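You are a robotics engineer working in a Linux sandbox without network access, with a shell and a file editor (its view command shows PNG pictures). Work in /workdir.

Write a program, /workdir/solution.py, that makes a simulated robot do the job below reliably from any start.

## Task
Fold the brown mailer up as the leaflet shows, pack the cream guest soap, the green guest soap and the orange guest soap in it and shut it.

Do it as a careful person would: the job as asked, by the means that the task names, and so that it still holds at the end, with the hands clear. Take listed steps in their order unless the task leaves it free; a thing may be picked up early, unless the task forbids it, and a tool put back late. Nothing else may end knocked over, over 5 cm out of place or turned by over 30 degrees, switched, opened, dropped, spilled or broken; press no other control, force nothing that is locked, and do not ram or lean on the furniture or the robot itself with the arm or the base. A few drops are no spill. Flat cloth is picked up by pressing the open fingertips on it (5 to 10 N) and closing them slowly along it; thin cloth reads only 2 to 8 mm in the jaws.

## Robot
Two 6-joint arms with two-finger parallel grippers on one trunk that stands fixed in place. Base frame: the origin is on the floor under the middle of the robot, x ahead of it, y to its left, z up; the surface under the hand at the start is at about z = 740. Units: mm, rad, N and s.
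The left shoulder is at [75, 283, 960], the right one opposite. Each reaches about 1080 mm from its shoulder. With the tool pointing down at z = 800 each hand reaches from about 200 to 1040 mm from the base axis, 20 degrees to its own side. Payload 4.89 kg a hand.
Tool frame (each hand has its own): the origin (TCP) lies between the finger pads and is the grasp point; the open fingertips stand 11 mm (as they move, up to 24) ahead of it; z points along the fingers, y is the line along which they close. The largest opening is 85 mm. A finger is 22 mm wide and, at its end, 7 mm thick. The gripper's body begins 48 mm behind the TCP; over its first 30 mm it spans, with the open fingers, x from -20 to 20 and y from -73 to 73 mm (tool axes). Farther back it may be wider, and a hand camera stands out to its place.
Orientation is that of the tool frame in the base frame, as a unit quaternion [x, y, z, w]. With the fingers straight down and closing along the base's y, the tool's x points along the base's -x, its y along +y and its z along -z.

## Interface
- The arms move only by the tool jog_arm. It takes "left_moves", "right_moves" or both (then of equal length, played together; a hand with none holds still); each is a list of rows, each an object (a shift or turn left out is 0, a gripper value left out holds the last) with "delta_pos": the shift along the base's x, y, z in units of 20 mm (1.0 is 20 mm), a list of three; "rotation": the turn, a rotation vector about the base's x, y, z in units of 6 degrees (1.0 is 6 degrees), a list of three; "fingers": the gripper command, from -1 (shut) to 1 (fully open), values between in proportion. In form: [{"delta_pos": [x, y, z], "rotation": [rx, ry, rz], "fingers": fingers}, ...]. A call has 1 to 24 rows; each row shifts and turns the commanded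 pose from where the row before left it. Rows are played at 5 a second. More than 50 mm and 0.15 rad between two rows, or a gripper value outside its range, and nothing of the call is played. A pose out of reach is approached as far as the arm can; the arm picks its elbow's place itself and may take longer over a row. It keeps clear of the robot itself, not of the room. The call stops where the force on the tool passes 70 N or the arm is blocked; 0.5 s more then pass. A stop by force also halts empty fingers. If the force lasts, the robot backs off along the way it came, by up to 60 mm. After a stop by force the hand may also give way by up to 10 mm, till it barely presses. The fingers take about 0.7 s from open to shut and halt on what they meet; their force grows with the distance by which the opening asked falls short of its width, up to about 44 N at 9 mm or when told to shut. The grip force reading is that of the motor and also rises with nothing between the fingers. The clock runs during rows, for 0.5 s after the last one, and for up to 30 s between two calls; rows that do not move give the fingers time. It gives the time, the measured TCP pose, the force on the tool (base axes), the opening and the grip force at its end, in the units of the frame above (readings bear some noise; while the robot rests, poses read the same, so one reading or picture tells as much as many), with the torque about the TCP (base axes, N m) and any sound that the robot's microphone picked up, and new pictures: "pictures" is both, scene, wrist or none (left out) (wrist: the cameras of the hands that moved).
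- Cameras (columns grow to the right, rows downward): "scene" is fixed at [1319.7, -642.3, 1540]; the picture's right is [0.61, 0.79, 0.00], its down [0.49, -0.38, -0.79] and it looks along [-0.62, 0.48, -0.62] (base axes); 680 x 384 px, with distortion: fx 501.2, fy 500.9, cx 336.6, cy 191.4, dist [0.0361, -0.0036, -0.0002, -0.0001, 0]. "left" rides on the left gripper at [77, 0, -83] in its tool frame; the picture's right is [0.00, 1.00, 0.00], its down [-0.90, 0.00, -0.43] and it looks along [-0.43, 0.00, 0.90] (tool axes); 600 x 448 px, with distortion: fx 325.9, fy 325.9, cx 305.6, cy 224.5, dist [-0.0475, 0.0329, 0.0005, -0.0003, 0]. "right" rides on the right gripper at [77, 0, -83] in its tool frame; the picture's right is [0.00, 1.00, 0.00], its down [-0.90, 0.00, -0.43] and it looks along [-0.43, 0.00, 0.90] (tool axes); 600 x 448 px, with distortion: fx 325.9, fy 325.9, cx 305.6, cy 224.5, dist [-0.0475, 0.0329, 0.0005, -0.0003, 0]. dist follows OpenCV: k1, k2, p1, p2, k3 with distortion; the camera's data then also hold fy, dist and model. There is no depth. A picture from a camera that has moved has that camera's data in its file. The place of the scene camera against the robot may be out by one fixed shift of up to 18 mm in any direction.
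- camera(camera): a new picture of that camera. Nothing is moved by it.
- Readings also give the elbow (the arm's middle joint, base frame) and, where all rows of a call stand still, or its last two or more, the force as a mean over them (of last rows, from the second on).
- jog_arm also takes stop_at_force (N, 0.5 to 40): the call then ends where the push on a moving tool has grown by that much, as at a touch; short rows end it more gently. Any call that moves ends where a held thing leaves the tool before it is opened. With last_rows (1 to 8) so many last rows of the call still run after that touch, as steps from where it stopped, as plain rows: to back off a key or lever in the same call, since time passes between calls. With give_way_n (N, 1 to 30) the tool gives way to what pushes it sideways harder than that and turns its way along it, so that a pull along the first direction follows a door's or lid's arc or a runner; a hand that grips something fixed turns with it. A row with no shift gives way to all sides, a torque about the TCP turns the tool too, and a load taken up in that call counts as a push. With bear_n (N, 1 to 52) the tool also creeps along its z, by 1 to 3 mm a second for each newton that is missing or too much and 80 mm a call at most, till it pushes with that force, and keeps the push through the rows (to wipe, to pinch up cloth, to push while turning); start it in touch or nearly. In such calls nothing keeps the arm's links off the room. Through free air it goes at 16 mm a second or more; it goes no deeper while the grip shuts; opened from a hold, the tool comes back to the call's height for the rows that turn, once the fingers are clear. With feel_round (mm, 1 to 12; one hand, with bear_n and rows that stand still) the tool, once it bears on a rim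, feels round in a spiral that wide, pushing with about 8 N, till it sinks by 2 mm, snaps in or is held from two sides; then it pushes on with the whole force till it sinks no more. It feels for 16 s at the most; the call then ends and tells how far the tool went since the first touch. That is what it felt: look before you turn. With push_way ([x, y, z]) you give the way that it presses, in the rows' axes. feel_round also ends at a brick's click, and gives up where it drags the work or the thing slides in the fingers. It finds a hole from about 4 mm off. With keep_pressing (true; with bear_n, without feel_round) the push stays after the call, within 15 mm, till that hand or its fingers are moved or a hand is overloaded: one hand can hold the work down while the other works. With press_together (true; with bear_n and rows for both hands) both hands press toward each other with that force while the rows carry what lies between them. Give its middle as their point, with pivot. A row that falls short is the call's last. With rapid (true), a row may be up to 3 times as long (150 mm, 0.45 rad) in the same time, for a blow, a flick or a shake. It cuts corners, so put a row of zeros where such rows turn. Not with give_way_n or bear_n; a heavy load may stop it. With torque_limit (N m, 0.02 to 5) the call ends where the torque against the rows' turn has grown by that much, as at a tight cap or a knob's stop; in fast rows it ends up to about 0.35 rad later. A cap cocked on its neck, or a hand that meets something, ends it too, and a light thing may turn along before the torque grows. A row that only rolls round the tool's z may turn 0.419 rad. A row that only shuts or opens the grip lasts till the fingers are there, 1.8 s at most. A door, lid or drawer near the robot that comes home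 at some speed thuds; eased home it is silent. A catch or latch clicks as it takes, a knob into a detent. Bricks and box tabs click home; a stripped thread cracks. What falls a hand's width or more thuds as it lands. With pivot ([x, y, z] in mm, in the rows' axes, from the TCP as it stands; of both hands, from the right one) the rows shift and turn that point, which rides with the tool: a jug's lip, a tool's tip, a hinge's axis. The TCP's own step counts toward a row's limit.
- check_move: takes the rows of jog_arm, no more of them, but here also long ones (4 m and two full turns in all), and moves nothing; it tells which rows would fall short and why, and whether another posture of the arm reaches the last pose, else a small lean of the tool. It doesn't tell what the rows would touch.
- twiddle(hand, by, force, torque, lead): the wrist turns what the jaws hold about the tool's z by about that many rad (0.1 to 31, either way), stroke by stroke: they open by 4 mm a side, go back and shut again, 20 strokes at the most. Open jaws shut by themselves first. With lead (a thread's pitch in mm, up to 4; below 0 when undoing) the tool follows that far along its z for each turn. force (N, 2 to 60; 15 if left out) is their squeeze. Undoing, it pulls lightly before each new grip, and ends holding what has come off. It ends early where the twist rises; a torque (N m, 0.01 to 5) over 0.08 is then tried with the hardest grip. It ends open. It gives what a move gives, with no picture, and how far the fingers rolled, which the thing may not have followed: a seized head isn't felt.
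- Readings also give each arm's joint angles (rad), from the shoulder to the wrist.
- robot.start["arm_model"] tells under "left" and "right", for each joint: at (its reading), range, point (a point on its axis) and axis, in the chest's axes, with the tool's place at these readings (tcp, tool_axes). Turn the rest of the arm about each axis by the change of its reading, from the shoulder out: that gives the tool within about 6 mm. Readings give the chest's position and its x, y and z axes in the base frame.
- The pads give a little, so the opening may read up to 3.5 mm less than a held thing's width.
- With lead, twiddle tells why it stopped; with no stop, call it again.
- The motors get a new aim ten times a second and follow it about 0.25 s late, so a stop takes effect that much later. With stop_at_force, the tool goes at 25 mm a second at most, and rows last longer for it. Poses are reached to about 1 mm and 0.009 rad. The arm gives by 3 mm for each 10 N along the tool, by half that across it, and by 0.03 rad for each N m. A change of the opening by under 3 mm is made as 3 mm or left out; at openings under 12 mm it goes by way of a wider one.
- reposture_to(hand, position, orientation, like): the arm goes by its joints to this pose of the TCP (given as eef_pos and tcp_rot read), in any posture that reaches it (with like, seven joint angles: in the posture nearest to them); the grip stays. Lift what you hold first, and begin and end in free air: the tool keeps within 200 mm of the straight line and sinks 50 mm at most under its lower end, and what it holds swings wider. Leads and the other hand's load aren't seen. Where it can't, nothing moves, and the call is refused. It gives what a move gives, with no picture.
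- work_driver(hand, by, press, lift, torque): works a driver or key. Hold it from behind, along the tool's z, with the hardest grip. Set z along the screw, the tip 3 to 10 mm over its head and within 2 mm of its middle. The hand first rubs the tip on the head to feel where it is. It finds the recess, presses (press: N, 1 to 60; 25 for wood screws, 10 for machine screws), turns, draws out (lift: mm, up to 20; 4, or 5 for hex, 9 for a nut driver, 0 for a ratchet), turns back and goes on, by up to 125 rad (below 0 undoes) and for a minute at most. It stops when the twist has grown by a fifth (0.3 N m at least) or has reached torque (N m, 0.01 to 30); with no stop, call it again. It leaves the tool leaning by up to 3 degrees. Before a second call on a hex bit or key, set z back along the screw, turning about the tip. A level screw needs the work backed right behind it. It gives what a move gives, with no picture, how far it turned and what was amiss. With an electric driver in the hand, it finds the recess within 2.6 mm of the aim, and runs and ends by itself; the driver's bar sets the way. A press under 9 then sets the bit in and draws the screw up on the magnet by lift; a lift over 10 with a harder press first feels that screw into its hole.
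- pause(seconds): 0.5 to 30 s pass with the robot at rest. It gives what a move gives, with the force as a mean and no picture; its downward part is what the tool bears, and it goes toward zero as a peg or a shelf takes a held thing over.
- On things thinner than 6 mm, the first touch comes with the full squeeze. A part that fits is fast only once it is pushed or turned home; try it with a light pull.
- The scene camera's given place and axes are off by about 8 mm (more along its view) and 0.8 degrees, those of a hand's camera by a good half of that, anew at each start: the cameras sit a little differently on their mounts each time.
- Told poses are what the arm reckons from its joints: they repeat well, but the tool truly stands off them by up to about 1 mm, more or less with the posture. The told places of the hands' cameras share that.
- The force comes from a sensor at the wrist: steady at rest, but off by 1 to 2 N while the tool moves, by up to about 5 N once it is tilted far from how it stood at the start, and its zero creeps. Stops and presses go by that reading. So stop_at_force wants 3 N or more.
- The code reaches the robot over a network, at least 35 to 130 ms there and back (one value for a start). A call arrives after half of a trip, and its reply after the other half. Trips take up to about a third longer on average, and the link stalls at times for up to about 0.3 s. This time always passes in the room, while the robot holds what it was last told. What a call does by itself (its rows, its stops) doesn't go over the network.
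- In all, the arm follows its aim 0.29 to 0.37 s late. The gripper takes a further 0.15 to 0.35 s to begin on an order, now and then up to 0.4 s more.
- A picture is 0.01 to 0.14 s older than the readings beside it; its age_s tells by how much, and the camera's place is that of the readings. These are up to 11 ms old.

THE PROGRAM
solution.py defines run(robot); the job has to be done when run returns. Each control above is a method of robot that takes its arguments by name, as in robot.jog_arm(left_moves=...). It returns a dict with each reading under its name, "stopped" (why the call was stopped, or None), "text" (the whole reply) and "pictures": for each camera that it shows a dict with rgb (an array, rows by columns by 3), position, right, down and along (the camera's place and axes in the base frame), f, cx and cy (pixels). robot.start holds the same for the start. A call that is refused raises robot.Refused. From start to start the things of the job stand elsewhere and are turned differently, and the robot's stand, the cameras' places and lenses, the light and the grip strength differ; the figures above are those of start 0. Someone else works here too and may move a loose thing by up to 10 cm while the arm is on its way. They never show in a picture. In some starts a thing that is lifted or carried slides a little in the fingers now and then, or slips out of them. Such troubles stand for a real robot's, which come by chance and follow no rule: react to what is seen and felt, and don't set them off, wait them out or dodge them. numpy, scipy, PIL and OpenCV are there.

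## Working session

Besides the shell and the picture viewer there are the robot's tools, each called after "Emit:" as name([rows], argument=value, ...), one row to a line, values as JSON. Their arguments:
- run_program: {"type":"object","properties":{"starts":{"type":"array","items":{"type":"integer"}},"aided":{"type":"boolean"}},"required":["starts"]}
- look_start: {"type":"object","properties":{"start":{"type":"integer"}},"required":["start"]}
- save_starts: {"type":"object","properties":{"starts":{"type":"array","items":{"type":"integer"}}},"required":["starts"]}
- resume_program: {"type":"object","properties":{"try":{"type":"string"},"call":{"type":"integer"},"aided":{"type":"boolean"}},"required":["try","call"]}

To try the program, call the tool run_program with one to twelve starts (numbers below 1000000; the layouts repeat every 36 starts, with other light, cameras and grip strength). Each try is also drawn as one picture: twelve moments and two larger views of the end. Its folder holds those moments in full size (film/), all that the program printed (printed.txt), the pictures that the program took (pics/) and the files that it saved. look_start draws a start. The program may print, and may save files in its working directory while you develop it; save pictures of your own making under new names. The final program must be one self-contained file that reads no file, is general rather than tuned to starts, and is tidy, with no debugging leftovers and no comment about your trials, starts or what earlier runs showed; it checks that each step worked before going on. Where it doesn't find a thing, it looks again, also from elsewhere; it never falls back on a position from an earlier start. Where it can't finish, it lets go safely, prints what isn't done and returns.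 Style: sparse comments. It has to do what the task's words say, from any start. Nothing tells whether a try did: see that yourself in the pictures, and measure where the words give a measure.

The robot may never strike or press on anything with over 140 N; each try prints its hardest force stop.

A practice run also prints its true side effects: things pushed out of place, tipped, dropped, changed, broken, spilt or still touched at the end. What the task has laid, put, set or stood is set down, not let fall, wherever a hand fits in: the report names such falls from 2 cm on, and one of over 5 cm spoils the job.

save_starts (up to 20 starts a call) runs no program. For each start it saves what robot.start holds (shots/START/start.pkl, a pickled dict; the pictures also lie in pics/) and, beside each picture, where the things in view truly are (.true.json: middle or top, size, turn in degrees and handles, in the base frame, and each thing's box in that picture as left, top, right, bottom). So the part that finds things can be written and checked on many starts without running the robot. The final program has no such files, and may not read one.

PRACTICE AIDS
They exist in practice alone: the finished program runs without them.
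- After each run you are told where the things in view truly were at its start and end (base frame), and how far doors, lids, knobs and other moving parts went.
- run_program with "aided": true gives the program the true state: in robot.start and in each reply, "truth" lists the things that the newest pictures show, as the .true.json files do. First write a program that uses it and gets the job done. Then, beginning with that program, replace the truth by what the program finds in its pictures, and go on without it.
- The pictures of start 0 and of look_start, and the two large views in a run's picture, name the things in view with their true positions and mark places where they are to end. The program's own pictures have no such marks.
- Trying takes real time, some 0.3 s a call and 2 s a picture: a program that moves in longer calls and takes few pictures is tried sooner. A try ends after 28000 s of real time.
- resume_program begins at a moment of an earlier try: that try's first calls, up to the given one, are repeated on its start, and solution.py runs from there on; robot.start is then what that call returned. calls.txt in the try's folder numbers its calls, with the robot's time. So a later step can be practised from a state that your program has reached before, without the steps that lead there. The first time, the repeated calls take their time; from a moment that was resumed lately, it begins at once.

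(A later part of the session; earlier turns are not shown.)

```bash
cd /workdir; ls; ls dev; wc -l dev/*.py
```

```text
dev
pics
runs
shots
solution.py
start0
v
__pycache__
kin.py
layouts.pkl
lib.py
model.py
rig.py
states
vis.py
work.py
   40 dev/kin.py
   54 dev/lib.py
   99 dev/model.py
   87 dev/rig.py
   15 dev/vis.py
  182 dev/work.py
  477 total
```

```bash
cd /workdir; cat dev/rig.py; cat solution.py
```

```text
import numpy as np
from scipy.spatial.transform import Rotation as Rot
np.set_printoptions(precision=1, suppress=True, linewidth=170)
DOWN = Rot.from_quat([0, 1, 0, 0])
HANDS = ('left', 'right')
def V(*a): return np.array(a, float)
def cs(a): return np.cos(np.radians(a)), np.sin(np.radians(a))
def tip_length(w): return np.sqrt(57.5**2 - (w/2 - 5.7)**2) - 33.2
def attitude(yaw, lx, ly):
    return Rot.from_rotvec(np.radians([-ly, lx, 0])) * Rot.from_euler('z', yaw, degrees=True) * DOWN
def tcp(w):
    R = attitude(*w[3:6])
    return w[:3] - tip_length(max(w[6],0)) * R.apply([0, 0, 1]), R
def turned(w, deg):
    c, s = cs(deg)
    return V(c*w[0]-s*w[1], s*w[0]+c*w[1], w[2], w[3]+deg, c*w[4]-s*w[5], s*w[4]+c*w[5], w[6])
class Rig:
    def __init__(s, robot, yaws=(0,0), grips=None):
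        s.robot, s.last = robot, robot.start
        s.origin, s.yaw, s.seen = np.zeros(3), 0., {}
        s.aim = {h: V(0,0,0,y,0,0,s.last[h+'_grip_width']) for h,y in zip(HANDS,yaws)}
        for i,h in enumerate(HANDS):
            if grips: s.aim[h][6]=grips[i]
            elif s.aim[h][6]<3: s.aim[h][6]=0
            s.aim[h] = s.measured(h)
    def measured(s, h):
        R = Rot.from_quat(s.last[h+'_tcp_rot']); z = R.apply([0,0,1])
        lean = -z[:2] / max(np.hypot(*z[:2]),1e-9) * np.degrees(np.arccos(np.clip(-z[2],-1,1)))
        yaw = np.degrees((attitude(0,*lean).inv()*R).as_rotvec()[2]) * -1
        old = s.aim[h]
        return V(*(np.array(s.last[h+'_eef_pos']) + tip_length(max(old[6],0))*z), old[3]+(yaw-old[3]+180)%360-180, *lean, old[6])
    def world(s, w):
        w = turned(np.array(w,float), s.yaw); w[:3] += s.origin; return w
    def local(s, w):
        w = np.array(w,float); w[:3] -= s.origin; return turned(w, -s.yaw)
    def here(s,h): return s.local(s.aim[h])
    def force(s,h): return turned(V(*s.last[h+'_force'],0,0,0,0),-s.yaw)[:3]
    def show(s,tag,pics=None):
        L=s.last
        f=lambda v,n=1:','.join(f'{x:.{n}f}' for x in v)
        print(f"{tag} t={L['time']:.0f}",*[f"{h[0].upper()}({f(s.local(s.measured(h))[:3])}) F({f(s.force(h),0)}) w{L[h+'_grip_width']:.1f}" for h in s.moved],(L['stopped'] or '')[:80], ' '.join(l for l in L['text'].splitlines() if 'sound' in l.lower() or 'click' in l.lower())[:80],end='' if pics else '\n')
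    def truth(s):
        T=s.last.get('truth',[])
        nm=lambda n:n[13:].replace('left ','R.').replace('right ','L.').replace(' wall','').replace(' ear','E').replace('lid wing','wing').replace('tuck ','')
        print('   ',' '.join(f"{nm(t['name'])}={t['now']:.0f}" for t in T if 'now' in t and abs(t['now']-s.seen.get(t['name'],0))>1.5 and not s.seen.update({t['name']:t['now']})), *[f"@{t['centre'][0]:.0f},{t['centre'][1]:.0f},{t['centre'][2]:.0f},{t['yaw']-90:.0f}" for t in T if t['name']=='brown mailer'])
    def go(s, tag='', left=None, right=None, step=40, turn=8, settle=0, pictures=None, **kw):
        paths = {h: [s.aim[h]]+[s.world(w) for w in p] for h,p in zip(HANDS,(left,right)) if p is not None}
        n = max(map(len, paths.values())); s.moved=list(paths)
        ways = {h:[p[0]] for h,p in paths.items()}
        for i in range(1,n):
            seg = {h:(p[min(i-1,len(p)-1)],p[min(i,len(p)-1)]) for h,p in paths.items()}
            k = max(1,*[int(np.ceil(max(np.linalg.norm(tcp(b)[0]-tcp(a)[0])/step, np.linalg.norm([abs(b[3]-a[3])*1.05,np.linalg.norm(b[4:6]-a[4:6])*1.3])/turn)-1e-6)) for a,b in seg.values()])
            for h,(a,b) in seg.items(): ways[h] += [a+(b-a)*j/k for j in range(1,k+1)]
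        rows={}
        for h,ws in ways.items():
            ws += [ws[-1]]*settle
            P=[tcp(w) for w in ws]
            rows[h]=[dict(delta_pos=((b[0]-a[0])/20).tolist(), rotation=((b[1]*a[1].inv()).as_rotvec(degrees=True)/6).tolist(), fingers=float(np.clip((w[6]-43.1)/42.3,-1,1))) for a,b,w in zip(P,P[1:],ws[1:])]
        N=len(next(iter(rows.values())))
        for a in range(0,N,24):
            extra = dict(pictures=pictures) if pictures and a+24>=N else {}
            s.last = s.robot.jog_arm(**{h+'_moves':r[a:a+24] for h,r in rows.items()},**kw,**extra)
            for h in ways: s.aim[h]=ways[h][min(a+24,N)]
            if s.last['stopped']:
                old=dict(s.aim)
                for h in HANDS: s.aim[h]=s.measured(h)
                if 'left the tool' in s.last['stopped']:
                    k=a+int(s.last['stopped'].split('row ')[1].split()[0])
                    print('  (slip stop, resuming)')
                    rest={h:[s.local(w) for w in (ways[h][min(k,N):] if h in ways else [old[h]])] for h in HANDS}
                    return s.go(tag,**rest,step=step,turn=turn,pictures=pictures,**kw)
                break
        save(s)
        if tag or s.last['stopped']: s.show(tag,pictures)
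        if pictures: s.truth()
        return s.last['stopped']
import pickle, time, glob
_run=f'/workdir/dev/states/{time.time():.0f}.pkl'; _log=[]
def save(b):
    _log.append((b.last['time'],V(*b.last['left_eef_pos'],*b.last['right_eef_pos']),{h:b.aim[h].copy() for h in HANDS},b.origin.copy(),b.yaw))
    pickle.dump(_log,open(_run,'wb'))
def restore(robot):
    b=Rig(robot); p=V(*b.last['left_eef_pos'],*b.last['right_eef_pos'])
    if b.last['time']<0.1: return b
    S=[s for f in sorted(glob.glob('/workdir/dev/states/*.pkl'))[::-1] for s in pickle.load(open(f,'rb'))]
    s=min(S,key=lambda s:round(abs(s[0]-b.last['time'])*2+np.abs(s[1]-p).sum(),0))
    b.aim,b.origin,b.yaw=s[2:]; print('restored',s[0],b.last['time'],np.abs(s[1]-p).max().round(1)); return b
import sys; sys.path.insert(0,'/workdir/dev')
from work import *
def run(robot):
    b=restore(robot); locate(b)
    b.go('',right=[(-50,-220,150,150,0,-20,0)])
    grab_flap(b,1); wing(b,-1); drop_flap(b,1)
    grab_flap(b,-1); wing(b,1); drop_flap(b,-1)
    locate(b); shut_lid(b)
```

```bash
cd /workdir; cat dev/work.py
```

```text
from rig import *
def mirror(ws, side): return [V(w[0],side*w[1],w[2],side*w[3],w[4],side*w[5],w[6]) for w in ws]
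def hand(side): return 'left' if side>0 else 'right'
def do(b,tag,side,ws,**kw): return b.go(tag,**{hand(side):mirror(ws,side)},**kw)
def up(w,z): w=V(*w); w[2]=z; return w
def opened(w,o): w=V(*w); w[6]=o; return w
def locate(b):
    for t in b.last.get('truth',[]):
        if t['name']=='brown mailer':
            b.origin=V(*t['centre'][:2],740); b.yaw=t['yaw']-90
def hold(b,h,w,push=(0,0),force=38,via=()):
    b.go('',**{h:[*via,up(w,14)]})
    zero=b.force(h)
    b.go('',**{h:[up(w,-5)]},step=10,settle=1)
    err=V(-push[0],-push[1],force)-(b.force(h)-zero)
    w=b.here(h); w[:3]-=err/V(3.5,3.5,2.2)
    b.go('press',**{h:[w]},settle=1)
def polar(hinge,r,a):
    c,s=cs(a); return hinge+r*c, r*s
def edge(d,z,lean,az,yaw,off=0):
    """the x face's tip corner at distance d along azimuth az, leaning outward"""
    c,s=cs(lean); ca,sa=cs(az); d+=11*c
    return V(d*ca-off*sa,d*sa+off*ca,z-11*s,yaw,lean*ca,lean*sa,0)
def short_panel(b,h,X,hinge,length,more=(),dwell=0):
    e=hinge+length
    b.go('',**{h:[X(e+10,70),X(e+10,8)]})
    b.go('in',**{h:[X(e+10,-2),X(e-5.5,-2)]},step=6,settle=1)
    b.go('lift',**{h:[X(*polar(hinge,length-5-a*.03,a)) for a in (5,10,15,20,25,30,34)]},step=15)
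    b.go('in',**{h:[X(e+10,30),X(e+10,-1),X(e-4,-1)]},step=10,settle=1)
    def A(a):
        c,s=cs(a); r=length-1.5 if a<=90 else length-8
        return X(hinge+r*c+1.5*s,max(min((length+1.5)*s-8,length-8),1) if a<=90 else 1.5+r*s)
    b.go('l2',**{h:[A(a) for a in (12,20,30,45,60,75,90,*more)]},step=12,pictures='wrist')
    if dwell: wait(b,dwell)
    b.go('',**{h:[A(a) for a in (90,70,45)]+[X(e+2,30)]})
def flap(b):
    X=lambda d,z:edge(d,z,0,180,0,-10)
    b.go('',left=[(-150,45,150,-45,0,30,0)],right=[(-285,10,150,0,0,0,0)])
    hold(b,'left',(-150,45,0,-45,0,30,0),(-9,0),45)
    short_panel(b,'right',X,218.5,46.5)
    b.go('',right=[X(267,80)])
def by_flap(a,f,r=164,y=-20):
    d,z=polar(56.5,r,a); c,s=cs(a+f)
    return V(-d-18.5*c,y,1.5+z+18.5*s,-90,a+f-90,0,0)
def drag(b,x,y):
    g=by_flap(0,90,162)
    b.go('',right=[up(g,80)+V(-12,0,0,0,0,0,60),g+V(-12,0,0,0,0,0,60)])
    b.go('pinch',right=[g+V(-6,0,0,0,0,0,40),g+V(0,0,0,0,0,0,20),g],settle=4,pictures='wrist')
    b.go('',left=[up(b.here('left'),150)])
    y0=b.origin[1]
    b.origin=V(x,y0+20,740); b.go('drag',right=[g],step=25)
    b.origin=V(x,y,740); b.yaw=0; b.go('drag',right=[g],step=25,pictures='both')
def back_wall(b):
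    H=(0,65,0,-90,25,20,0)
    hold(b,'left',H,(4,0),45,via=[up(H,150)])
    b.go('arc',right=[by_flap(*w) for w in [(0,70),(10,55),(20,40),(30,35),(45,30),(60,25),(75,20),(90,15),(100,15),(114,10)]],step=25,pictures='wrist')
    wait(b,6,'held')
    b.go('',right=[by_flap(a,f,162) for a,f in [(100,15),(85,15),(70,15),(64,15)]])
    w=opened(b.here('right'),40)
    b.go('',right=[w],settle=3)
    b.go('off',right=[up(w,220)],pictures='both')
    locate(b)
def on_wall(a,sx,y,lean=0,r=44):
    c,s=cs(a); return edge(56.5+r*c+1.5*s,1.5+r*s-1.5*c,lean,90-90*sx,0,y*sx)
def wait(b,t,tag=''):
    b.last=b.robot.pause(seconds=t); save(b)
    if tag: b.go(tag,right=[b.here('right')],pictures='wrist')
def overfold(b,h,sx,y,lean0,first,top=155):
    W=lambda a:on_wall(a,sx,y,max(0,lean0*min(1,(135-a)/35)))
    b.go('over',**{h:[W(a) for a in (first,105,120,130,140,top)]},step=10,pictures='wrist')
    wait(b,8,'held')
    b.go('',**{h:[W(a) for a in (140,130,120,105,first)]},step=15)
def front_wall(b):
    X=lambda d,z:edge(d,z,0,0,0,-25)
    H=(-22,20,0,-90,-10,25,0)
    b.go('',left=[up(b.here('left'),25),up(H,25)],right=[up(b.here('right'),230)+V(60,-60,0,0,0,0,0),X(135,200)+V(0,-60,0,0,0,0,0)])
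    hold(b,'left',H,(9,0),45)
    short_panel(b,'right',X,56.5,51.5)
    b.go('',right=[edge(110,30,0,0,0,-25)])
    overfold(b,'right',1,-25,0,75)
    b.go('off',right=[edge(80,150,0,0,0,-25)],pictures='both')
    locate(b)
def back_over(b):
    H=(0,178,0,-90,0,20,76)
    b.go('',left=[up(b.here('left'),90),opened(up(H,90),0),up(H,60)],right=[(80,-60,230,0,0,0,0),(-100,-20,260,0,-10,0,0),(-220,55,260,0,-10,0,0),(-220,55,20,0,-10,0,0)])
    hold(b,'left',H,(0,0),45)
    b.go('in',right=[(-100,55,20,0,-10,0,0)],step=20,pictures='wrist')
    overfold(b,'right',-1,55,10,92)
    b.go('off',right=[(-130,55,40,0,-10,0,0),(-150,0,270,0,0,0,0)],pictures='both')
    locate(b)
FRONT_EAR=[(92,134,14,0,10),(60,136,14,0,10),(40,135,14,0,10),(22,124,12,0,10),(16,106,12,0,10),(15,86,10,5,5),(16,70,9,5,0),(19,65,9,5,0)]
BACK_EAR=[(-92,138,16,0,34),(-60,138,16,0,34),(-40,135,16,5,30),(-24,122,15,12,25),(-19,102,14,15,20),(-19,82,12,18,12),(-23,68,11,20,8),(-27,62,11,20,5)]
def ears(b,side):
    for P in (BACK_EAR,FRONT_EAR):
        ws=[V(x,y,z,-150,lx,ly,0) for x,y,z,lx,ly in P]
        do(b,'',side,[ws[0]+V(0,60,80,0,0,0,0),ws[0]+V(0,40,10,0,0,0,0),ws[0]])
        do(b,'ear',side,ws[1:],step=15,pictures='wrist')
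        wait(b,7)
        do(b,'ear',side,[ws[-2],ws[-3],ws[-4]+V(0,6,0,0,0,0,0),ws[-4]+V(0,40,0,0,0,0,0),ws[-4]+V(0,80,80,0,0,0,0)],step=20,pictures='wrist')
def hold_chain(b,side):
    H=mirror([V(0,178,0,-90,0,20,76)],side)[0]
    hold(b,hand(side),H,(0,0),45,via=[up(H,100)])
def let_go(b,h,z=100):
    w=up(b.here(h),z)
    for i in range(3):
        if not b.go('',**{h:[w]}): break
def hold_inside(b,side):
    H=mirror([V(0,35,0,-90,10,18,0)],side)[0]
    hold(b,hand(side),H,(0,0),35,via=[opened(up(b.here(hand(side)),110),0),up(H,110)])
def jaws(inner,outer,z,lean=0):
    return V((inner+outer)/2*0,(inner+outer)/2,z,-180,0,lean,outer-inner)
def lift_side(b,side):
    h=hand(side); X=lambda d,z:mirror([edge(d,z,0,90,-90)],side)[0]
    short_panel(b,h,X,158,50,(110,),4)
    b.go('',**{h:[X(215,80)]})
    do(b,'',side,[jaws(140,205,80),jaws(140,205,22)],pictures='wrist')
    do(b,'pinch',side,[jaws(143,180,24),jaws(148,168,26),jaws(158,158,28)],settle=4,pictures='wrist')
    def P(a):
        c,s=cs(a); y=98+60*c; return jaws(y,y,28+60*s)
    do(b,'raise',side,[P(a) for a in (15,30,45)],step=12,pictures='wrist')
    do(b,'raise',side,[P(a) for a in (60,75,92)],step=12,pictures='wrist')
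    wait(b,6)
    do(b,'open',side,[jaws(80,130,82)],settle=3)
    do(b,'off',side,[jaws(95,145,125)],pictures='wrist')
def roll_side(b,side):
    shut=lambda y,z:jaws(y,y,z)
    do(b,'',side,[shut(185,125),shut(185,68)])
    do(b,'top',side,[shut(125,68),shut(104,67)],step=15,pictures='wrist')
    do(b,'top',side,[shut(96,64),shut(92,58)],step=4,pictures='wrist')
    do(b,'top',side,[shut(92,46)],step=4,settle=1,pictures='wrist')
    wait(b,6)
    do(b,'up',side,[shut(92,60)])
    do(b,'open',side,[jaws(84,104,60),jaws(78,120,60),jaws(75,135,60)],settle=2,pictures='wrist')
    do(b,'roll',side,[jaws(75,135,44)],step=6,pictures='wrist')
    do(b,'roll',side,[jaws(60,102,40)],step=6,settle=2,pictures='wrist')
    do(b,'roll',side,[jaws(65,100,29)],step=4,settle=2,pictures='wrist')
    do(b,'roll',side,[jaws(76,100,20),jaws(76,100,13)],step=4,settle=2,pictures='wrist')
    do(b,'click',side,[shut(94.5,13)],step=4,settle=4,pictures='wrist'); print(b.last['text'][-330:])
    do(b,'click',side,[shut(94.5,19)],step=3,settle=2,pictures='wrist')
    do(b,'open',side,[jaws(75,114,14)],settle=3)
    do(b,'off',side,[jaws(75,114,110)],pictures='both')
def wing_path():
    out=[]
    for a,r,off,lx,ly in [(-10,34,18,0,32),(20,34,12,0,32),(50,34,11,8,30),(80,34,12,15,25),(110,33,12,20,20),(135,32,13,24,16),(155,31,10,25,14)]:
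        c,s=cs(a); out.append(V(-65.5+r*s-off*c,87+r*c+off*s,115,-150,lx,ly,0))
    return out
def grab_flap(b,side):
    G=lambda x,z,w:V(x,0,z,-90,0,0,w)
    do(b,'',side,[opened(up(mirror([b.here(hand(side))],side)[0],235),70),G(-60,235,70),G(-60,183,70)])
    do(b,'pinch',side,[G(-63,183,30),G(-67,183,0)],settle=4)
    do(b,'down',side,[G(-67,179.5,0)],settle=1,pictures='wrist')
def drop_flap(b,side):
    G=lambda x,z,w:V(x,0,z,-90,0,0,w)
    do(b,'',side,[G(-67,183,0)]); do(b,'',side,[G(-62,183,60)],settle=3)
    do(b,'off',side,[G(-62,235,60),V(-110,200,235,-120,0,20,0)])
def wing(b,side):
    ws=wing_path()
    do(b,'',side,[ws[0]+V(0,70,30,0,0,0,0),ws[0]])
    do(b,'wing',side,ws[1:4],step=15,pictures='wrist')
    do(b,'wing',side,ws[4:],step=15,pictures='wrist')
    wait(b,7)
    do(b,'wing',side,[ws[-2],ws[-3],ws[-4]+V(0,40,0,0,0,0,0),ws[-4]+V(0,100,40,0,0,0,0)],step=20,pictures='wrist')
def on_flap(psi,f,d=36,y=-10,lean=0):
    c,s=cs(psi); cf,sf=cs(psi-f)
    x,z=-61+109*c+d*cf-1.5*sf,54.3+109*s+d*sf+1.5*cf
    return V(x-7*np.clip(sf*1.5,-1,1),y,z-1.5*abs(sf),90,lean,0,0)
def shut_lid(b):
    H=V(0,102,55,-90,0,20,76)
    b.go('',left=[H+V(0,60,80,0,0,0,0),H+V(0,0,12,0,0,0,0)])
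    b.go('hold',left=[H+V(0,0,-16,0,0,0,0)],step=8,settle=1)
    b.go('',right=[(-100,-150,235,90,0,0,0),(-110,-10,235,90,-10,0,0),on_flap(100,25,36,lean=-10)+V(-10,0,0,0,0,0,0)])
    b.go('lid',right=[on_flap(*w) for w in [(80,45),(60,50),(45,60)]],step=20,pictures='wrist')
    b.go('lid',right=[on_flap(*w,lean=10) for w in [(38,80),(32,95)]],step=10,pictures='wrist')
    b.go('lid',right=[on_flap(*w,lean=10) for w in [(26,103),(21,104)]],step=6,pictures='wrist')
    w=b.here('right')
    b.go('off',right=[w+V(30,0,0,0,0,0,0),(70,-10,125,90,0,0,0)],pictures='wrist')
    b.go('press',right=[(30,-10,120,90,0,0,0),(32,-10,80,90,0,0,0),(35,-10,62,90,0,0,0)],step=8,pictures='wrist')
    b.go('press',right=[(35,-10,50,90,0,0,0)],step=4,settle=2,pictures='wrist')
    wait(b,8)
    b.go('off',right=[(35,-10,150,90,0,0,0)],pictures='wrist')
    let_go(b,'left',150)
    wait(b,10); b.go('end',right=[(35,-60,170,90,0,0,0)],pictures='both')
```

```bash
cd /workdir; cat dev/kin.py dev/vis.py dev/model.py; cat dev/lib.py | head -60; tail -30 runs/037_start33/printed.txt; cat runs/037_start33/calls.txt | tail -50 | cut -c1-100
```

```text
import numpy as np
from scipy.spatial.transform import Rotation as Rot
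Z=np.array([0,0,1.])
def ik(h,P,R,flip=False):
    """returns dict of points or None; R is a 3x3"""
    s=1 if h=='left' else -1
    B=np.array([60,420.*s,960]); z=R[:,2]
    w2=P-242.1*z
    d=w2-B; r=np.hypot(d[0],d[1])
    if r<140: return None
    a=np.arctan2(d[1],d[0])+s*np.arcsin(134/r)
    e=np.array([np.cos(a),np.sin(a),0]); n=np.array([-e[1],e[0],0])
    k=np.cross(z,n); sin5=np.linalg.norm(k); k=k/sin5*(-1 if flip else 1)
    w1i=w2-100*k
    w1=w1i+s*127*n
    u,v=(w1-B)@e,w1[2]-960; D=np.hypot(u,v)
    Dc=min(D,816.9)
    b=np.arctan2(v,u)+np.arccos(np.clip((425**2+Dc*Dc-392**2)/(2*425*Dc),-1,1))
    el=B+425*(np.cos(b)*e+np.sin(b)*Z)-s*7*n
    j7=np.arctan2(-R[:,0]@np.cross(k,z)*1,-R[:,0]@k)
    return dict(B=B,n=n*s,el=el,w1=w1,w1i=w1i,w2=w2,k=k,D=D,j7=j7,sin5=sin5,P=P,R=R)
def caps(A):
    n=A['n'];el=A['el'];w1=A['w1'];k=A['k'];P=A['P'];R=A['R'];z=R[:,2]
    return [(A['B']-138*n,el-131*n,52),(el-20*n,el-140*n,58),(el,w1,42),(w1+20*n,w1-120*n,44),(A['w1i']-20*k,A['w2'],44),(A['w2']-20*z,P-95*z,44)]
def segpts(a,b,n=12): return a+np.linspace(0,1,n)[:,None]*(b-a)
def leaflet_clear(A,xt,ye):
    """xt: x of top edge, ye: y of its left edge"""
    m=1e9
    for a,b,r in caps(A):
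        p=segpts(a,b,24)
        t=np.clip(((p[:,0]-xt)*124+(p[:,2]-1005)*-265)/(124**2+265**2),0,1)
        d=np.sqrt((p[:,0]-xt-124*t)**2+(p[:,2]-1005+265*t)**2+np.maximum(p[:,1]-ye,0)**2)
        m=min(m,d.min()-r)
    return m
def arms_clear(A,B):
    m=1e9
    for a,b,r in caps(A):
        for c,d,q in caps(B):
            m=min(m,np.linalg.norm(segpts(a,b)[:,None]-segpts(c,d)[None],axis=2).min()-r-q)
    return m
import numpy as np, cv2, json, pickle
from PIL import Image
def loadpic(path):
    c=json.load(open(path[:-4]+'.json')); c['rgb']=np.array(Image.open(path).convert('RGB')); return c
def project(c,P):
    d=np.asarray(P,float)-np.array(c['position'])
    z=d@np.array(c['along']); x=d@np.array(c['right'])/z; y=d@np.array(c['down'])/z
    k1,k2,p1,p2,k3=c['dist']; r=x*x+y*y; g=1+k1*r+k2*r*r+k3*r**3
    u=x*g+2*p1*x*y+p2*(r+2*x*x); v=y*g+p1*(r+2*y*y)+2*p2*x*y
    return np.stack([c['f']*u+c['cx'],c['fy']*v+c['cy']],-1)
def top(c,x0,x1,y0,y1,z,s=1.0):
    # rows: x from x0 (top) to x1; cols: y from y0 to y1  (as the wrist cameras see it)
    X,Y=np.meshgrid(np.arange(x0,x1,s),np.arange(y0,y1,s),indexing='ij')
    uv=project(c,np.stack([X,Y,np.full_like(X,z)],-1)).astype(np.float32)
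    return cv2.remap(c['rgb'],uv[...,0],uv[...,1],cv2.INTER_CUBIC)
import numpy as np
from scipy.spatial.transform import Rotation as Rot
from PIL import Image, ImageDraw
def T(p=(0,0,0),axis=None,deg=0):
    M=np.eye(4); p=np.array(p,float)
    if axis is not None:
        R=Rot.from_rotvec(np.array(axis,float)*np.radians(deg)).as_matrix(); M[:3,:3]=R; M[:3,3]=p-R@p
    return M
def mir(pts): return [(x,-y) for x,y in pts]
def sym(pts): return pts+mir(pts)[::-1]
def symx(pts): return pts+[(-x,y) for x,y in pts][::-1]
ear=[(59.5,95),(108,95),(106,120),(92,146.5),(59.5,146.5)]
wing=[(-113,87),(-116,95),(-122,105),(-133,116),(-146,124),(-160,131),(-198,131),(-212,87)]
PAN={'base':(None,None,None,sym([(-56.5,98),(56.5,98)])),
 'front':('base',(56.5,0),(0,-1,0),sym([(56.5,95),(108,95)])),
 'back':('base',(-56.5,0),(0,1,0),sym([(-109.5,95),(-56.5,95)])),
 'lid':('back',(-109.5,0),(0,1,0),sym([(-218.5,87),(-109.5,87)])),
 'flap':('lid',(-218.5,0),(0,1,0),sym([(-265,64),(-260,76),(-247,82),(-218.5,82)]))}
for s,n in ((1,'L'),(-1,'R')):
    f=(lambda p:p) if s>0 else mir
    PAN['fe'+n]=('front',(0,95*s),(s,0,0),f(ear))
    PAN['be'+n]=('back',(0,95*s),(s,0,0),f([(-x,y) for x,y in ear]))
    PAN['wing'+n]=('lid',(0,87*s),(s,0,0),f(wing))
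    PAN['out'+n]=('base',(0,98*s),(s,0,0),f(symx([(58,98),(58,151)])))
    PAN['top'+n]=('out'+n,(0,151*s),(s,0,0),f(symx([(55,151),(55,158)])))
    PAN['in'+n]=('top'+n,(0,158*s),(s,0,0),f(symx([(52,158),(50,208),(39,211)])))
def frames(ang):
    F={}
    for k,(par,piv,ax,poly) in PAN.items():
        F[k]=np.eye(4) if par is None else F[par]@T((*piv,1.5),ax,ang.get(k,0))
    return F
def sd_panel(name,F,P):
    Q=(P-F[name][:3,3])@F[name][:3,:3]
    poly=np.array(PAN[name][3],float); a=poly; b=np.roll(poly,-1,0); e=b-a
    w=Q[:,None,:2]-a; t=np.clip((w*e).sum(-1)/(e*e).sum(-1),0,1)
    d=np.linalg.norm(w-t[...,None]*e,axis=-1).min(1)
    cr=e[:,0]*w[...,1]-e[:,1]*w[...,0]; ins=(cr>=0).all(1)|(cr<=0).all(1)
    d=np.where(ins,-d,d); dz=np.abs(Q[:,2]-1.5)-1.5
    return np.hypot(np.maximum(d,0),np.maximum(dz,0))+np.minimum(np.maximum(d,dz),0)
def tiplen(w): return 11+np.sqrt(57.5**2-(w/2-5.7)**2)-44.2
def prism(poly,hx,step=2.5):
    """outline in (y,s), extruded +-hx"""
    pts=[]
    for a,b in zip(poly,poly[1:]+poly[:1]):
        n=max(2,int(np.hypot(b[0]-a[0],b[1]-a[1])/step)+1)
        for t in np.linspace(0,1,n):
            for x in np.linspace(-hx,hx,max(2,int(2*hx/step/1.5)+1)): pts.append((x,a[0]+t*(b[0]-a[0]),a[1]+t*(b[1]-a[1])))
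    return np.array(pts)
def gripper(w):
    """parts as points (x,y,s) with s from the tips backward"""
    h=w/2; L=tiplen(w); o=L+138.4   # s of the base origin
    f=(85.4-w)/85.4; a=np.radians(46*f-7.2); dy,dz=30.6+31.75*np.cos(a),54.9+31.75*np.sin(a)
    parts={}
    for sg,n in ((1,'+'),(-1,'-')):
        m=np.array([1,sg,1])
        parts['pad'+n]=prism([(h,0),(h+3.6,0),(h+7.5,2.7),(h+7.5,37),(h,37)],11,1.5)*m
        parts['back'+n]=prism([(h+7.5,8),(h+12,13),(h+14,36),(h+30,47),(h+28,57),(h+3,49)],11)*m
        parts['link'+n]=prism([(h+3,42),(h+12,42),(18,o-61),(8,o-61)],19.5,4)*m
        parts['coup'+n]=prism([(h+31,49),(dy+7,o-dz-3),(dy+5,o-dz+6),(30,o-48),(h+20,53)],13,4)*m
    th=np.linspace(0,2*np.pi,28,endpoint=False)
    parts['base']=np.array([(r*np.cos(t)*k,r*np.sin(t),s) for s,r,k in [(o-74,30,.65),(o-66,40,.7),(o-58,42,.85)]+[(s,42,.92) for s in np.arange(o-50,o,6)]+[(s,44,1) for s in np.arange(o,o+150,8)] for t in th])
    c=np.array([77,0,L+83]); al=np.array([-.43,0,-.9]); dn=np.array([-.9,0,.43])
    parts['cam']=np.array([c+dn*i+np.array([0,j,0])-al*k for i in np.linspace(-22,22,8) for j in np.linspace(-22,22,8) for k in np.linspace(0,26,4)])
    return parts
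DOWN=Rot.from_quat([0,1,0,0])
def ori(yaw,lx,ly): return Rot.from_rotvec(np.radians([-ly,lx,0]))*Rot.from_euler('z',yaw,degrees=True)*DOWN
_G={}
def placed(W):
    w=round(W[6]) if len(W)>6 else 0
    if w not in _G: _G[w]=gripper(w)
    R=ori(*W[3:6]).as_matrix()
    return {k:np.array(W[:3])+(v*[1,1,-1])@R.T for k,v in _G[w].items()}
def near(W,ang,lim=6,only=None):
    F=frames(ang); out=[]
    for k,P in placed(W).items():
        for n in (only or PAN):
            d=sd_panel(n,F,P).min()
            if d<lim: out.append((round(float(d),1),k,n))
    return sorted(out)
def contact(W,ang,name,lo=0,hi=125):
    """smallest angle of panel from which on it is clear of the hand"""
    P=np.vstack(list(placed(W).values())); P=P[P[:,2]<230]
    for a in np.arange(hi,lo,-1):
        if sd_panel(name,frames({**ang,name:a}),P).min()<0: return a+1
    return None
def hands(A,B):
    from scipy.spatial import cKDTree
    a=np.vstack(list(placed(A).values())); b=np.vstack(list(placed(B).values()))
    return round(float(cKDTree(a).query(b)[0].min()),1)
def draw(ang,Ws,path='v/model.png'):
    F=frames(ang); im=Image.new('RGB',(1500,560),'white'); D=ImageDraw.Draw(im); s=1.3
    views=[lambda p:(250+s*p[0],500-s*p[2]),lambda p:(750+s*p[1],500-s*p[2]),lambda p:(1250+s*p[1],330+s*p[0])]
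    for v in views:
        for W,c in zip(Ws,['blue','green','red']):
            for P in placed(W).values():
                for p in P: D.point(v(p),fill=c)
        for n,(_,_,_,poly) in PAN.items():
            P=[(F[n]@[x,y,1.5,1])[:3] for x,y in poly]; D.line([v(p) for p in P+P[:1]],fill='brown',width=2)
    im.save(path)
import numpy as np, json
from scipy.spatial.transform import Rotation as Rot
np.set_printoptions(precision=1, suppress=True, linewidth=160)
DOWN = Rot.from_quat([0,1,0,0])
SIDES=('left','right')
def V(*a): return np.array(a,float)
def rot(ax,deg): return Rot.from_euler(ax,deg,degrees=True)
def tool(yaw=0,lean_x=0,lean_y=0):
    """body leans toward +x by lean_x, toward +y by lean_y"""
    return rot('x',-lean_y)*rot('y',lean_x)*rot('z',yaw)*DOWN
class Bot:
    def __init__(s,robot):
        s.r=robot; s.last=robot.start
        s.cmd={h:(s.pos(h),s.ori(h)) for h in SIDES}
        s.grip={h:(-1 if s.last[h+'_grip_width']<5 else s.last[h+'_grip_width']/42.5-1) for h in SIDES}
    def pos(s,h): return np.array(s.last[h+'_eef_pos'],float)
    def ori(s,h): return Rot.from_quat(s.last[h+'_tcp_rot'])
    def force(s,h): return np.array(s.last[h+'_force'],float)
    def show(s,tag=''):
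        L=s.last
        print(f"{tag:14s} t={L['time']:.1f}",*[f"{h[0].upper()} {s.pos(h)} F{s.force(h)} w{L[h+'_grip_width']:.1f}" for h in SIDES],(L['stopped'] or '')[:90])
    def truth(s):
        print('   ',{t['name'][13:]:t['now'] for t in s.last.get('truth',[]) if 'now' in t and abs(t['now'])>0.5}, [(t['centre'],t['yaw'],t['tilt']) for t in s.last.get('truth',[]) if t['name']=='brown mailer'])
    def jog(s,tag='',**kw):
        s.last=s.r.jog_arm(**kw); s.show(tag); return s.last
    def go(s,tag='',step=30,turn=0.12,pictures=None,settle=0,**kw):
        """left/right: list of (pos,rot[,grip]); None keeps"""
        paths={h:kw.pop(h) for h in SIDES if h in kw}
        n=max(len(p) for p in paths.values())
        cur={h:s.cmd[h] for h in paths}
        rows={h:[] for h in paths}
        for i in range(n):
            seg={}
            for h,p in paths.items():
                w=p[min(i,len(p)-1)]
                P=cur[h][0] if w[0] is None else np.array(w[0],float)
                R=cur[h][1] if len(w)<2 or w[1] is None else w[1]
                if len(w)>2 and w[2] is not None: s.grip[h]=w[2]
                seg[h]=(P-cur[h][0],(R*cur[h][1].inv()).as_rotvec()); cur[h]=(P,R)
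            k=max(1,*[int(np.ceil(max(np.linalg.norm(d)/step,np.linalg.norm(r)/turn))) for d,r in seg.values()])
            for h,(d,r) in seg.items():
                rows[h]+=[dict(delta_pos=(d/k/20).tolist(),rotation=(np.degrees(r)/k/6).tolist(),fingers=s.grip[h])]*k
        for h in rows: rows[h]+=[dict(fingers=s.grip[h])]*settle
        N=len(next(iter(rows.values())))
        for a in range(0,N,24):
            extra=dict(pictures=pictures) if pictures and a+24>=N else {}
            s.jog(tag,**{h+'_moves':r[a:a+24] for h,r in rows.items()},**kw,**extra)
            if s.last['stopped']:
                cur={h:(s.pos(h),s.ori(h)) for h in paths}; break
        s.cmd.update(cur)
        if pictures: s.truth()
        return s.last

def tip(p,R,L=24.5): return np.array(p,float)-L*R.apply([0,0,1])
restored 378.8 378.8 0.2
pinch t=385 L(-66.7,-0.5,181.2) F(-0,0,0) w2.8  
down t=387 L(-66.6,-0.3,177.8) F(-0,0,0) w2.8      flap=16 back=85 R.wall top=75 L.wall top=77 R.backE=90 R.outer=90 L.backE=90 R.inner=104 @610,-64,752,0
wing t=390 R(-34.7,-104.7,116.2) F(-3,-4,1) w0.0      flap=21 R.wing=62 R.frontE=90 @625,-59,761,1
wing t=392 R(-42.4,-63.6,115.9) F(3,-2,0) w0.0      flap=17 R.wing=172 front=85 @609,-63,753,0
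wing t=402 R(-34.4,-204.1,155.4) F(1,0,-0) w0.0      R.wing=102 @609,-64,751,0
off t=407 L(-109.8,199.6,233.5) F(-1,0,0) w0.0  
pinch t=413 R(-68.2,0.3,185.2) F(-1,-0,2) w2.8  
down t=414 R(-68.9,0.2,185.0) F(-3,-1,9) w2.8      flap=20 L.inner=102 @615,-64,754,0
wing t=419 L(-33.6,104.9,113.2) F(-5,4,0) w0.0      flap=24 L.wing=68 L.outer=90 L.frontE=90 @632,-69,760,-2
wing t=420 L(-41.2,63.3,113.7) F(2,4,1) w0.0      L.wing=172 @628,-65,761,0
wing t=430 L(-33.0,204.2,153.5) F(-2,0,-0) w0.0      L.wing=102 @627,-64,759,0
off t=435 R(-111.0,-199.6,236.3) F(0,0,0) w0.0  
hold t=441 L(1.8,100.6,51.7) F(-4,-0,32) w79.5  heard: click, click
lid t=447 R(52.8,-9.5,125.7) F(0,2,2) w0.0      L.wall top=80 flap=51 L.inner=99 lid=46 front=88 back=91 R.wall top=78 @628,-64,741,0
lid t=448 R(57.4,-10.8,83.6) F(7,0,4) w0.0      flap=77 lid=69 @628,-64,741,-1
lid t=450 R(57.3,-13.3,62.2) F(12,-6,5) w0.0      flap=72 front=90 lid=83 @624,-65,741,-3
off t=452 R(69.4,-10.6,125.7) F(-0,0,0) w0.0      flap=40 lid=51 back=90 @624,-65,741,-3
press t=457 R(34.4,-10.1,62.8) F(0,-0,1) w0.0      lid=84 flap=38 @624,-65,741,-3
press t=459 R(34.3,-10.0,58.1) F(-1,-2,16) w0.0      lid=87 flap=20 @624,-65,741,-3
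off t=469 R(33.9,-9.8,150.6) F(0,0,-1) w0.0      flap=27 lid=54 back=91 @625,-65,741,-3
  (slip stop, resuming)
end t=484 R(33.6,-59.8,171.2) F(0,1,-0) w0.0      R.inner=100 @625,-66,741,-3
138 359.0 s pause
139 360.0 s jog_arm
140 361.7 s jog_arm
141 363.1 s jog_arm
142 365.2 s jog_arm
143 367.0 s jog_arm
144 368.6 s jog_arm
145 371.4 s jog_arm
146 372.9 s jog_arm
147 375.1 s jog_arm
148 376.4 s jog_arm
149 378.8 s jog_arm
150 380.8 s jog_arm
151 383.5 s jog_arm
152 385.4 s jog_arm
153 386.6 s jog_arm
154 388.1 s jog_arm
155 390.2 s jog_arm
156 391.9 s jog_arm
157 399.5 s pause
158 402.1 s jog_arm
159 403.0 s jog_arm
160 404.6 s jog_arm
161 406.9 s jog_arm
162 411.3 s jog_arm
163 413.3 s jog_arm
164 414.4 s jog_arm
165 416.6 s jog_arm
166 418.6 s jog_arm
167 420.4 s jog_arm
168 428.0 s pause
169 430.5 s jog_arm
170 431.5 s jog_arm
171 433.0 s jog_arm
172 435.3 s jog_arm
173 438.5 s jog_arm
174 440.9 s jog_arm
175 444.0 s jog_arm
176 446.7 s jog_arm
177 448.5 s jog_arm
178 450.2 s jog_arm
179 452.5 s jog_arm
180 457.1 s jog_arm
181 458.9 s jog_arm
182 467.5 s pause
183 469.0 s jog_arm
184 470.1 s jog_arm
185 471.9 s jog_arm
186 482.5 s pause
187 483.7 s jog_arm
```

```bash
cd /workdir; ls runs/037_start33 runs/037_start33/pics | head -80; cat shots/33/pics/000_scene.true.json | head -c 5000
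```

```text
runs/037_start33:
calls.txt
film
film.png
pics
printed.txt
solution.py

runs/037_start33/pics:
196_left.json
196_left.png
196_scene.json
196_scene.png
200_left.json
200_left.png
202_right.json
202_right.png
203_right.json
203_right.png
206_right.json
206_right.png
212_right.json
212_right.png
214_left.json
214_left.png
215_left.json
215_left.png
218_left.json
218_left.png
225_right.json
225_right.png
226_right.json
226_right.png
227_right.json
227_right.png
228_right.json
228_right.png
230_right.json
230_right.png
231_right.json
231_right.png
233_right.json
233_right.png
238_right.json
238_right.png
238_scene.json
238_scene.png
{"time_s": 0.0, "things": [{"name": "brown mailer", "centre": [892.0, -267.0, 741.0], "size": [196.0, 113.0, 3.0], "yaw": 89.0, "tilt": 0, "foot_top_z": [740.0, 743.0], "box": [197, 187, 287, 251]}, {"name": "cream guest soap", "centre": [958.0, 118.0, 755.0], "size": [70.0, 46.0, 22.0], "yaw": 77.0, "tilt": 0, "foot_top_z": [744.0, 766.0], "box": [312, 310, 354, 357]}, {"name": "brown mailer inside", "top": [888.0, -267.0, 743.0], "size": [152.0, 86.0], "yaw": 89.0}, {"name": "green guest soap", "centre": [886.0, 137.0, 755.0], "size": [70.0, 46.0, 22.0], "yaw": 72.0, "tilt": 0, "foot_top_z": [744.0, 766.0], "box": [349, 296, 390, 340]}, {"name": "orange guest soap", "centre": [815.0, 156.0, 755.0], "size": [70.0, 46.0, 22.0], "yaw": 76.0, "tilt": 0, "foot_top_z": [744.0, 766.0], "box": [383, 282, 425, 324]}, {"name": "brown mailer tuck flap", "centre": [650.0, -264.0, 741.0], "handles": [[635.0, -264.0, 741.0]], "moves": "turns", "axis": [0.01, 1.0, 0.0], "pivot": [673.0, -265.0, 741.0], "now": -0.0, "shut_open": [90.0, 0.0], "box": [295, 161, 346, 194]}, {"name": "brown mailer lid", "centre": [728.0, -265.0, 741.0], "moves": "turns",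 "axis": [0.01, 1.0, 0.0], "pivot": [783.0, -266.0, 741.0], "now": -0.0, "shut_open": [90.0, 0.0], "box": [259, 164, 337, 214]}, {"name": "brown mailer left lid wing", "centre": [725.0, -372.0, 741.0], "handles": [[713.0, -388.0, 741.0]], "moves": "turns", "axis": [-1.0, 0.01, 0.0], "pivot": [729.0, -352.0, 741.0], "now": 0.0, "shut_open": [90.0, 0.0], "box": [259, 161, 292, 180]}, {"name": "guest soap tray", "centre": [886.0, 137.0, 746.0], "size": [120.0, 230.0, 12.0], "yaw": 75.0, "tilt": 0, "foot_top_z": [740.0, 752.0], "box": [299, 277, 438, 372]}, {"name": "brown mailer right lid wing", "centre": [728.0, -159.0, 741.0], "handles": [[716.0, -142.0, 741.0]], "moves": "turns", "axis": [1.0, -0.01, 0.0], "pivot": [731.0, -178.0, 741.0], "now": 0.0, "shut_open": [90.0, 0.0], "box": [303, 196, 343, 216]}, {"name": "brown mailer back wall", "centre": [809.0, -266.0, 741.0], "moves": "turns", "axis": [0.01, 1.0, 0.0], "pivot": [836.0, -267.0, 741.0], "now": -0.0, "shut_open": [90.0, 0.0], "box": [239, 179, 304, 226]}, {"name": "brown mailer left back ear", "centre": [809.0, -386.0, 741.0], "handles": [[813.0, -406.0, 741.0]], "moves": "turns", "axis": [-1.0, 0.01, 0.0], "pivot": [807.0, -361.0, 741.0], "now": 0.0, "shut_open": [90.0, 0.0], "box": [230, 173, 256, 187]}, {"name": "brown mailer right back ear", "centre": [812.0, -147.0, 741.0], "handles": [[816.0, -127.0, 741.0]], "moves": "turns", "axis": [1.0, -0.01, 0.0], "pivot": [810.0, -171.0, 741.0], "now": 0.0, "shut_open": [90.0, 0.0], "box": [288, 216, 313, 237]}]}
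```

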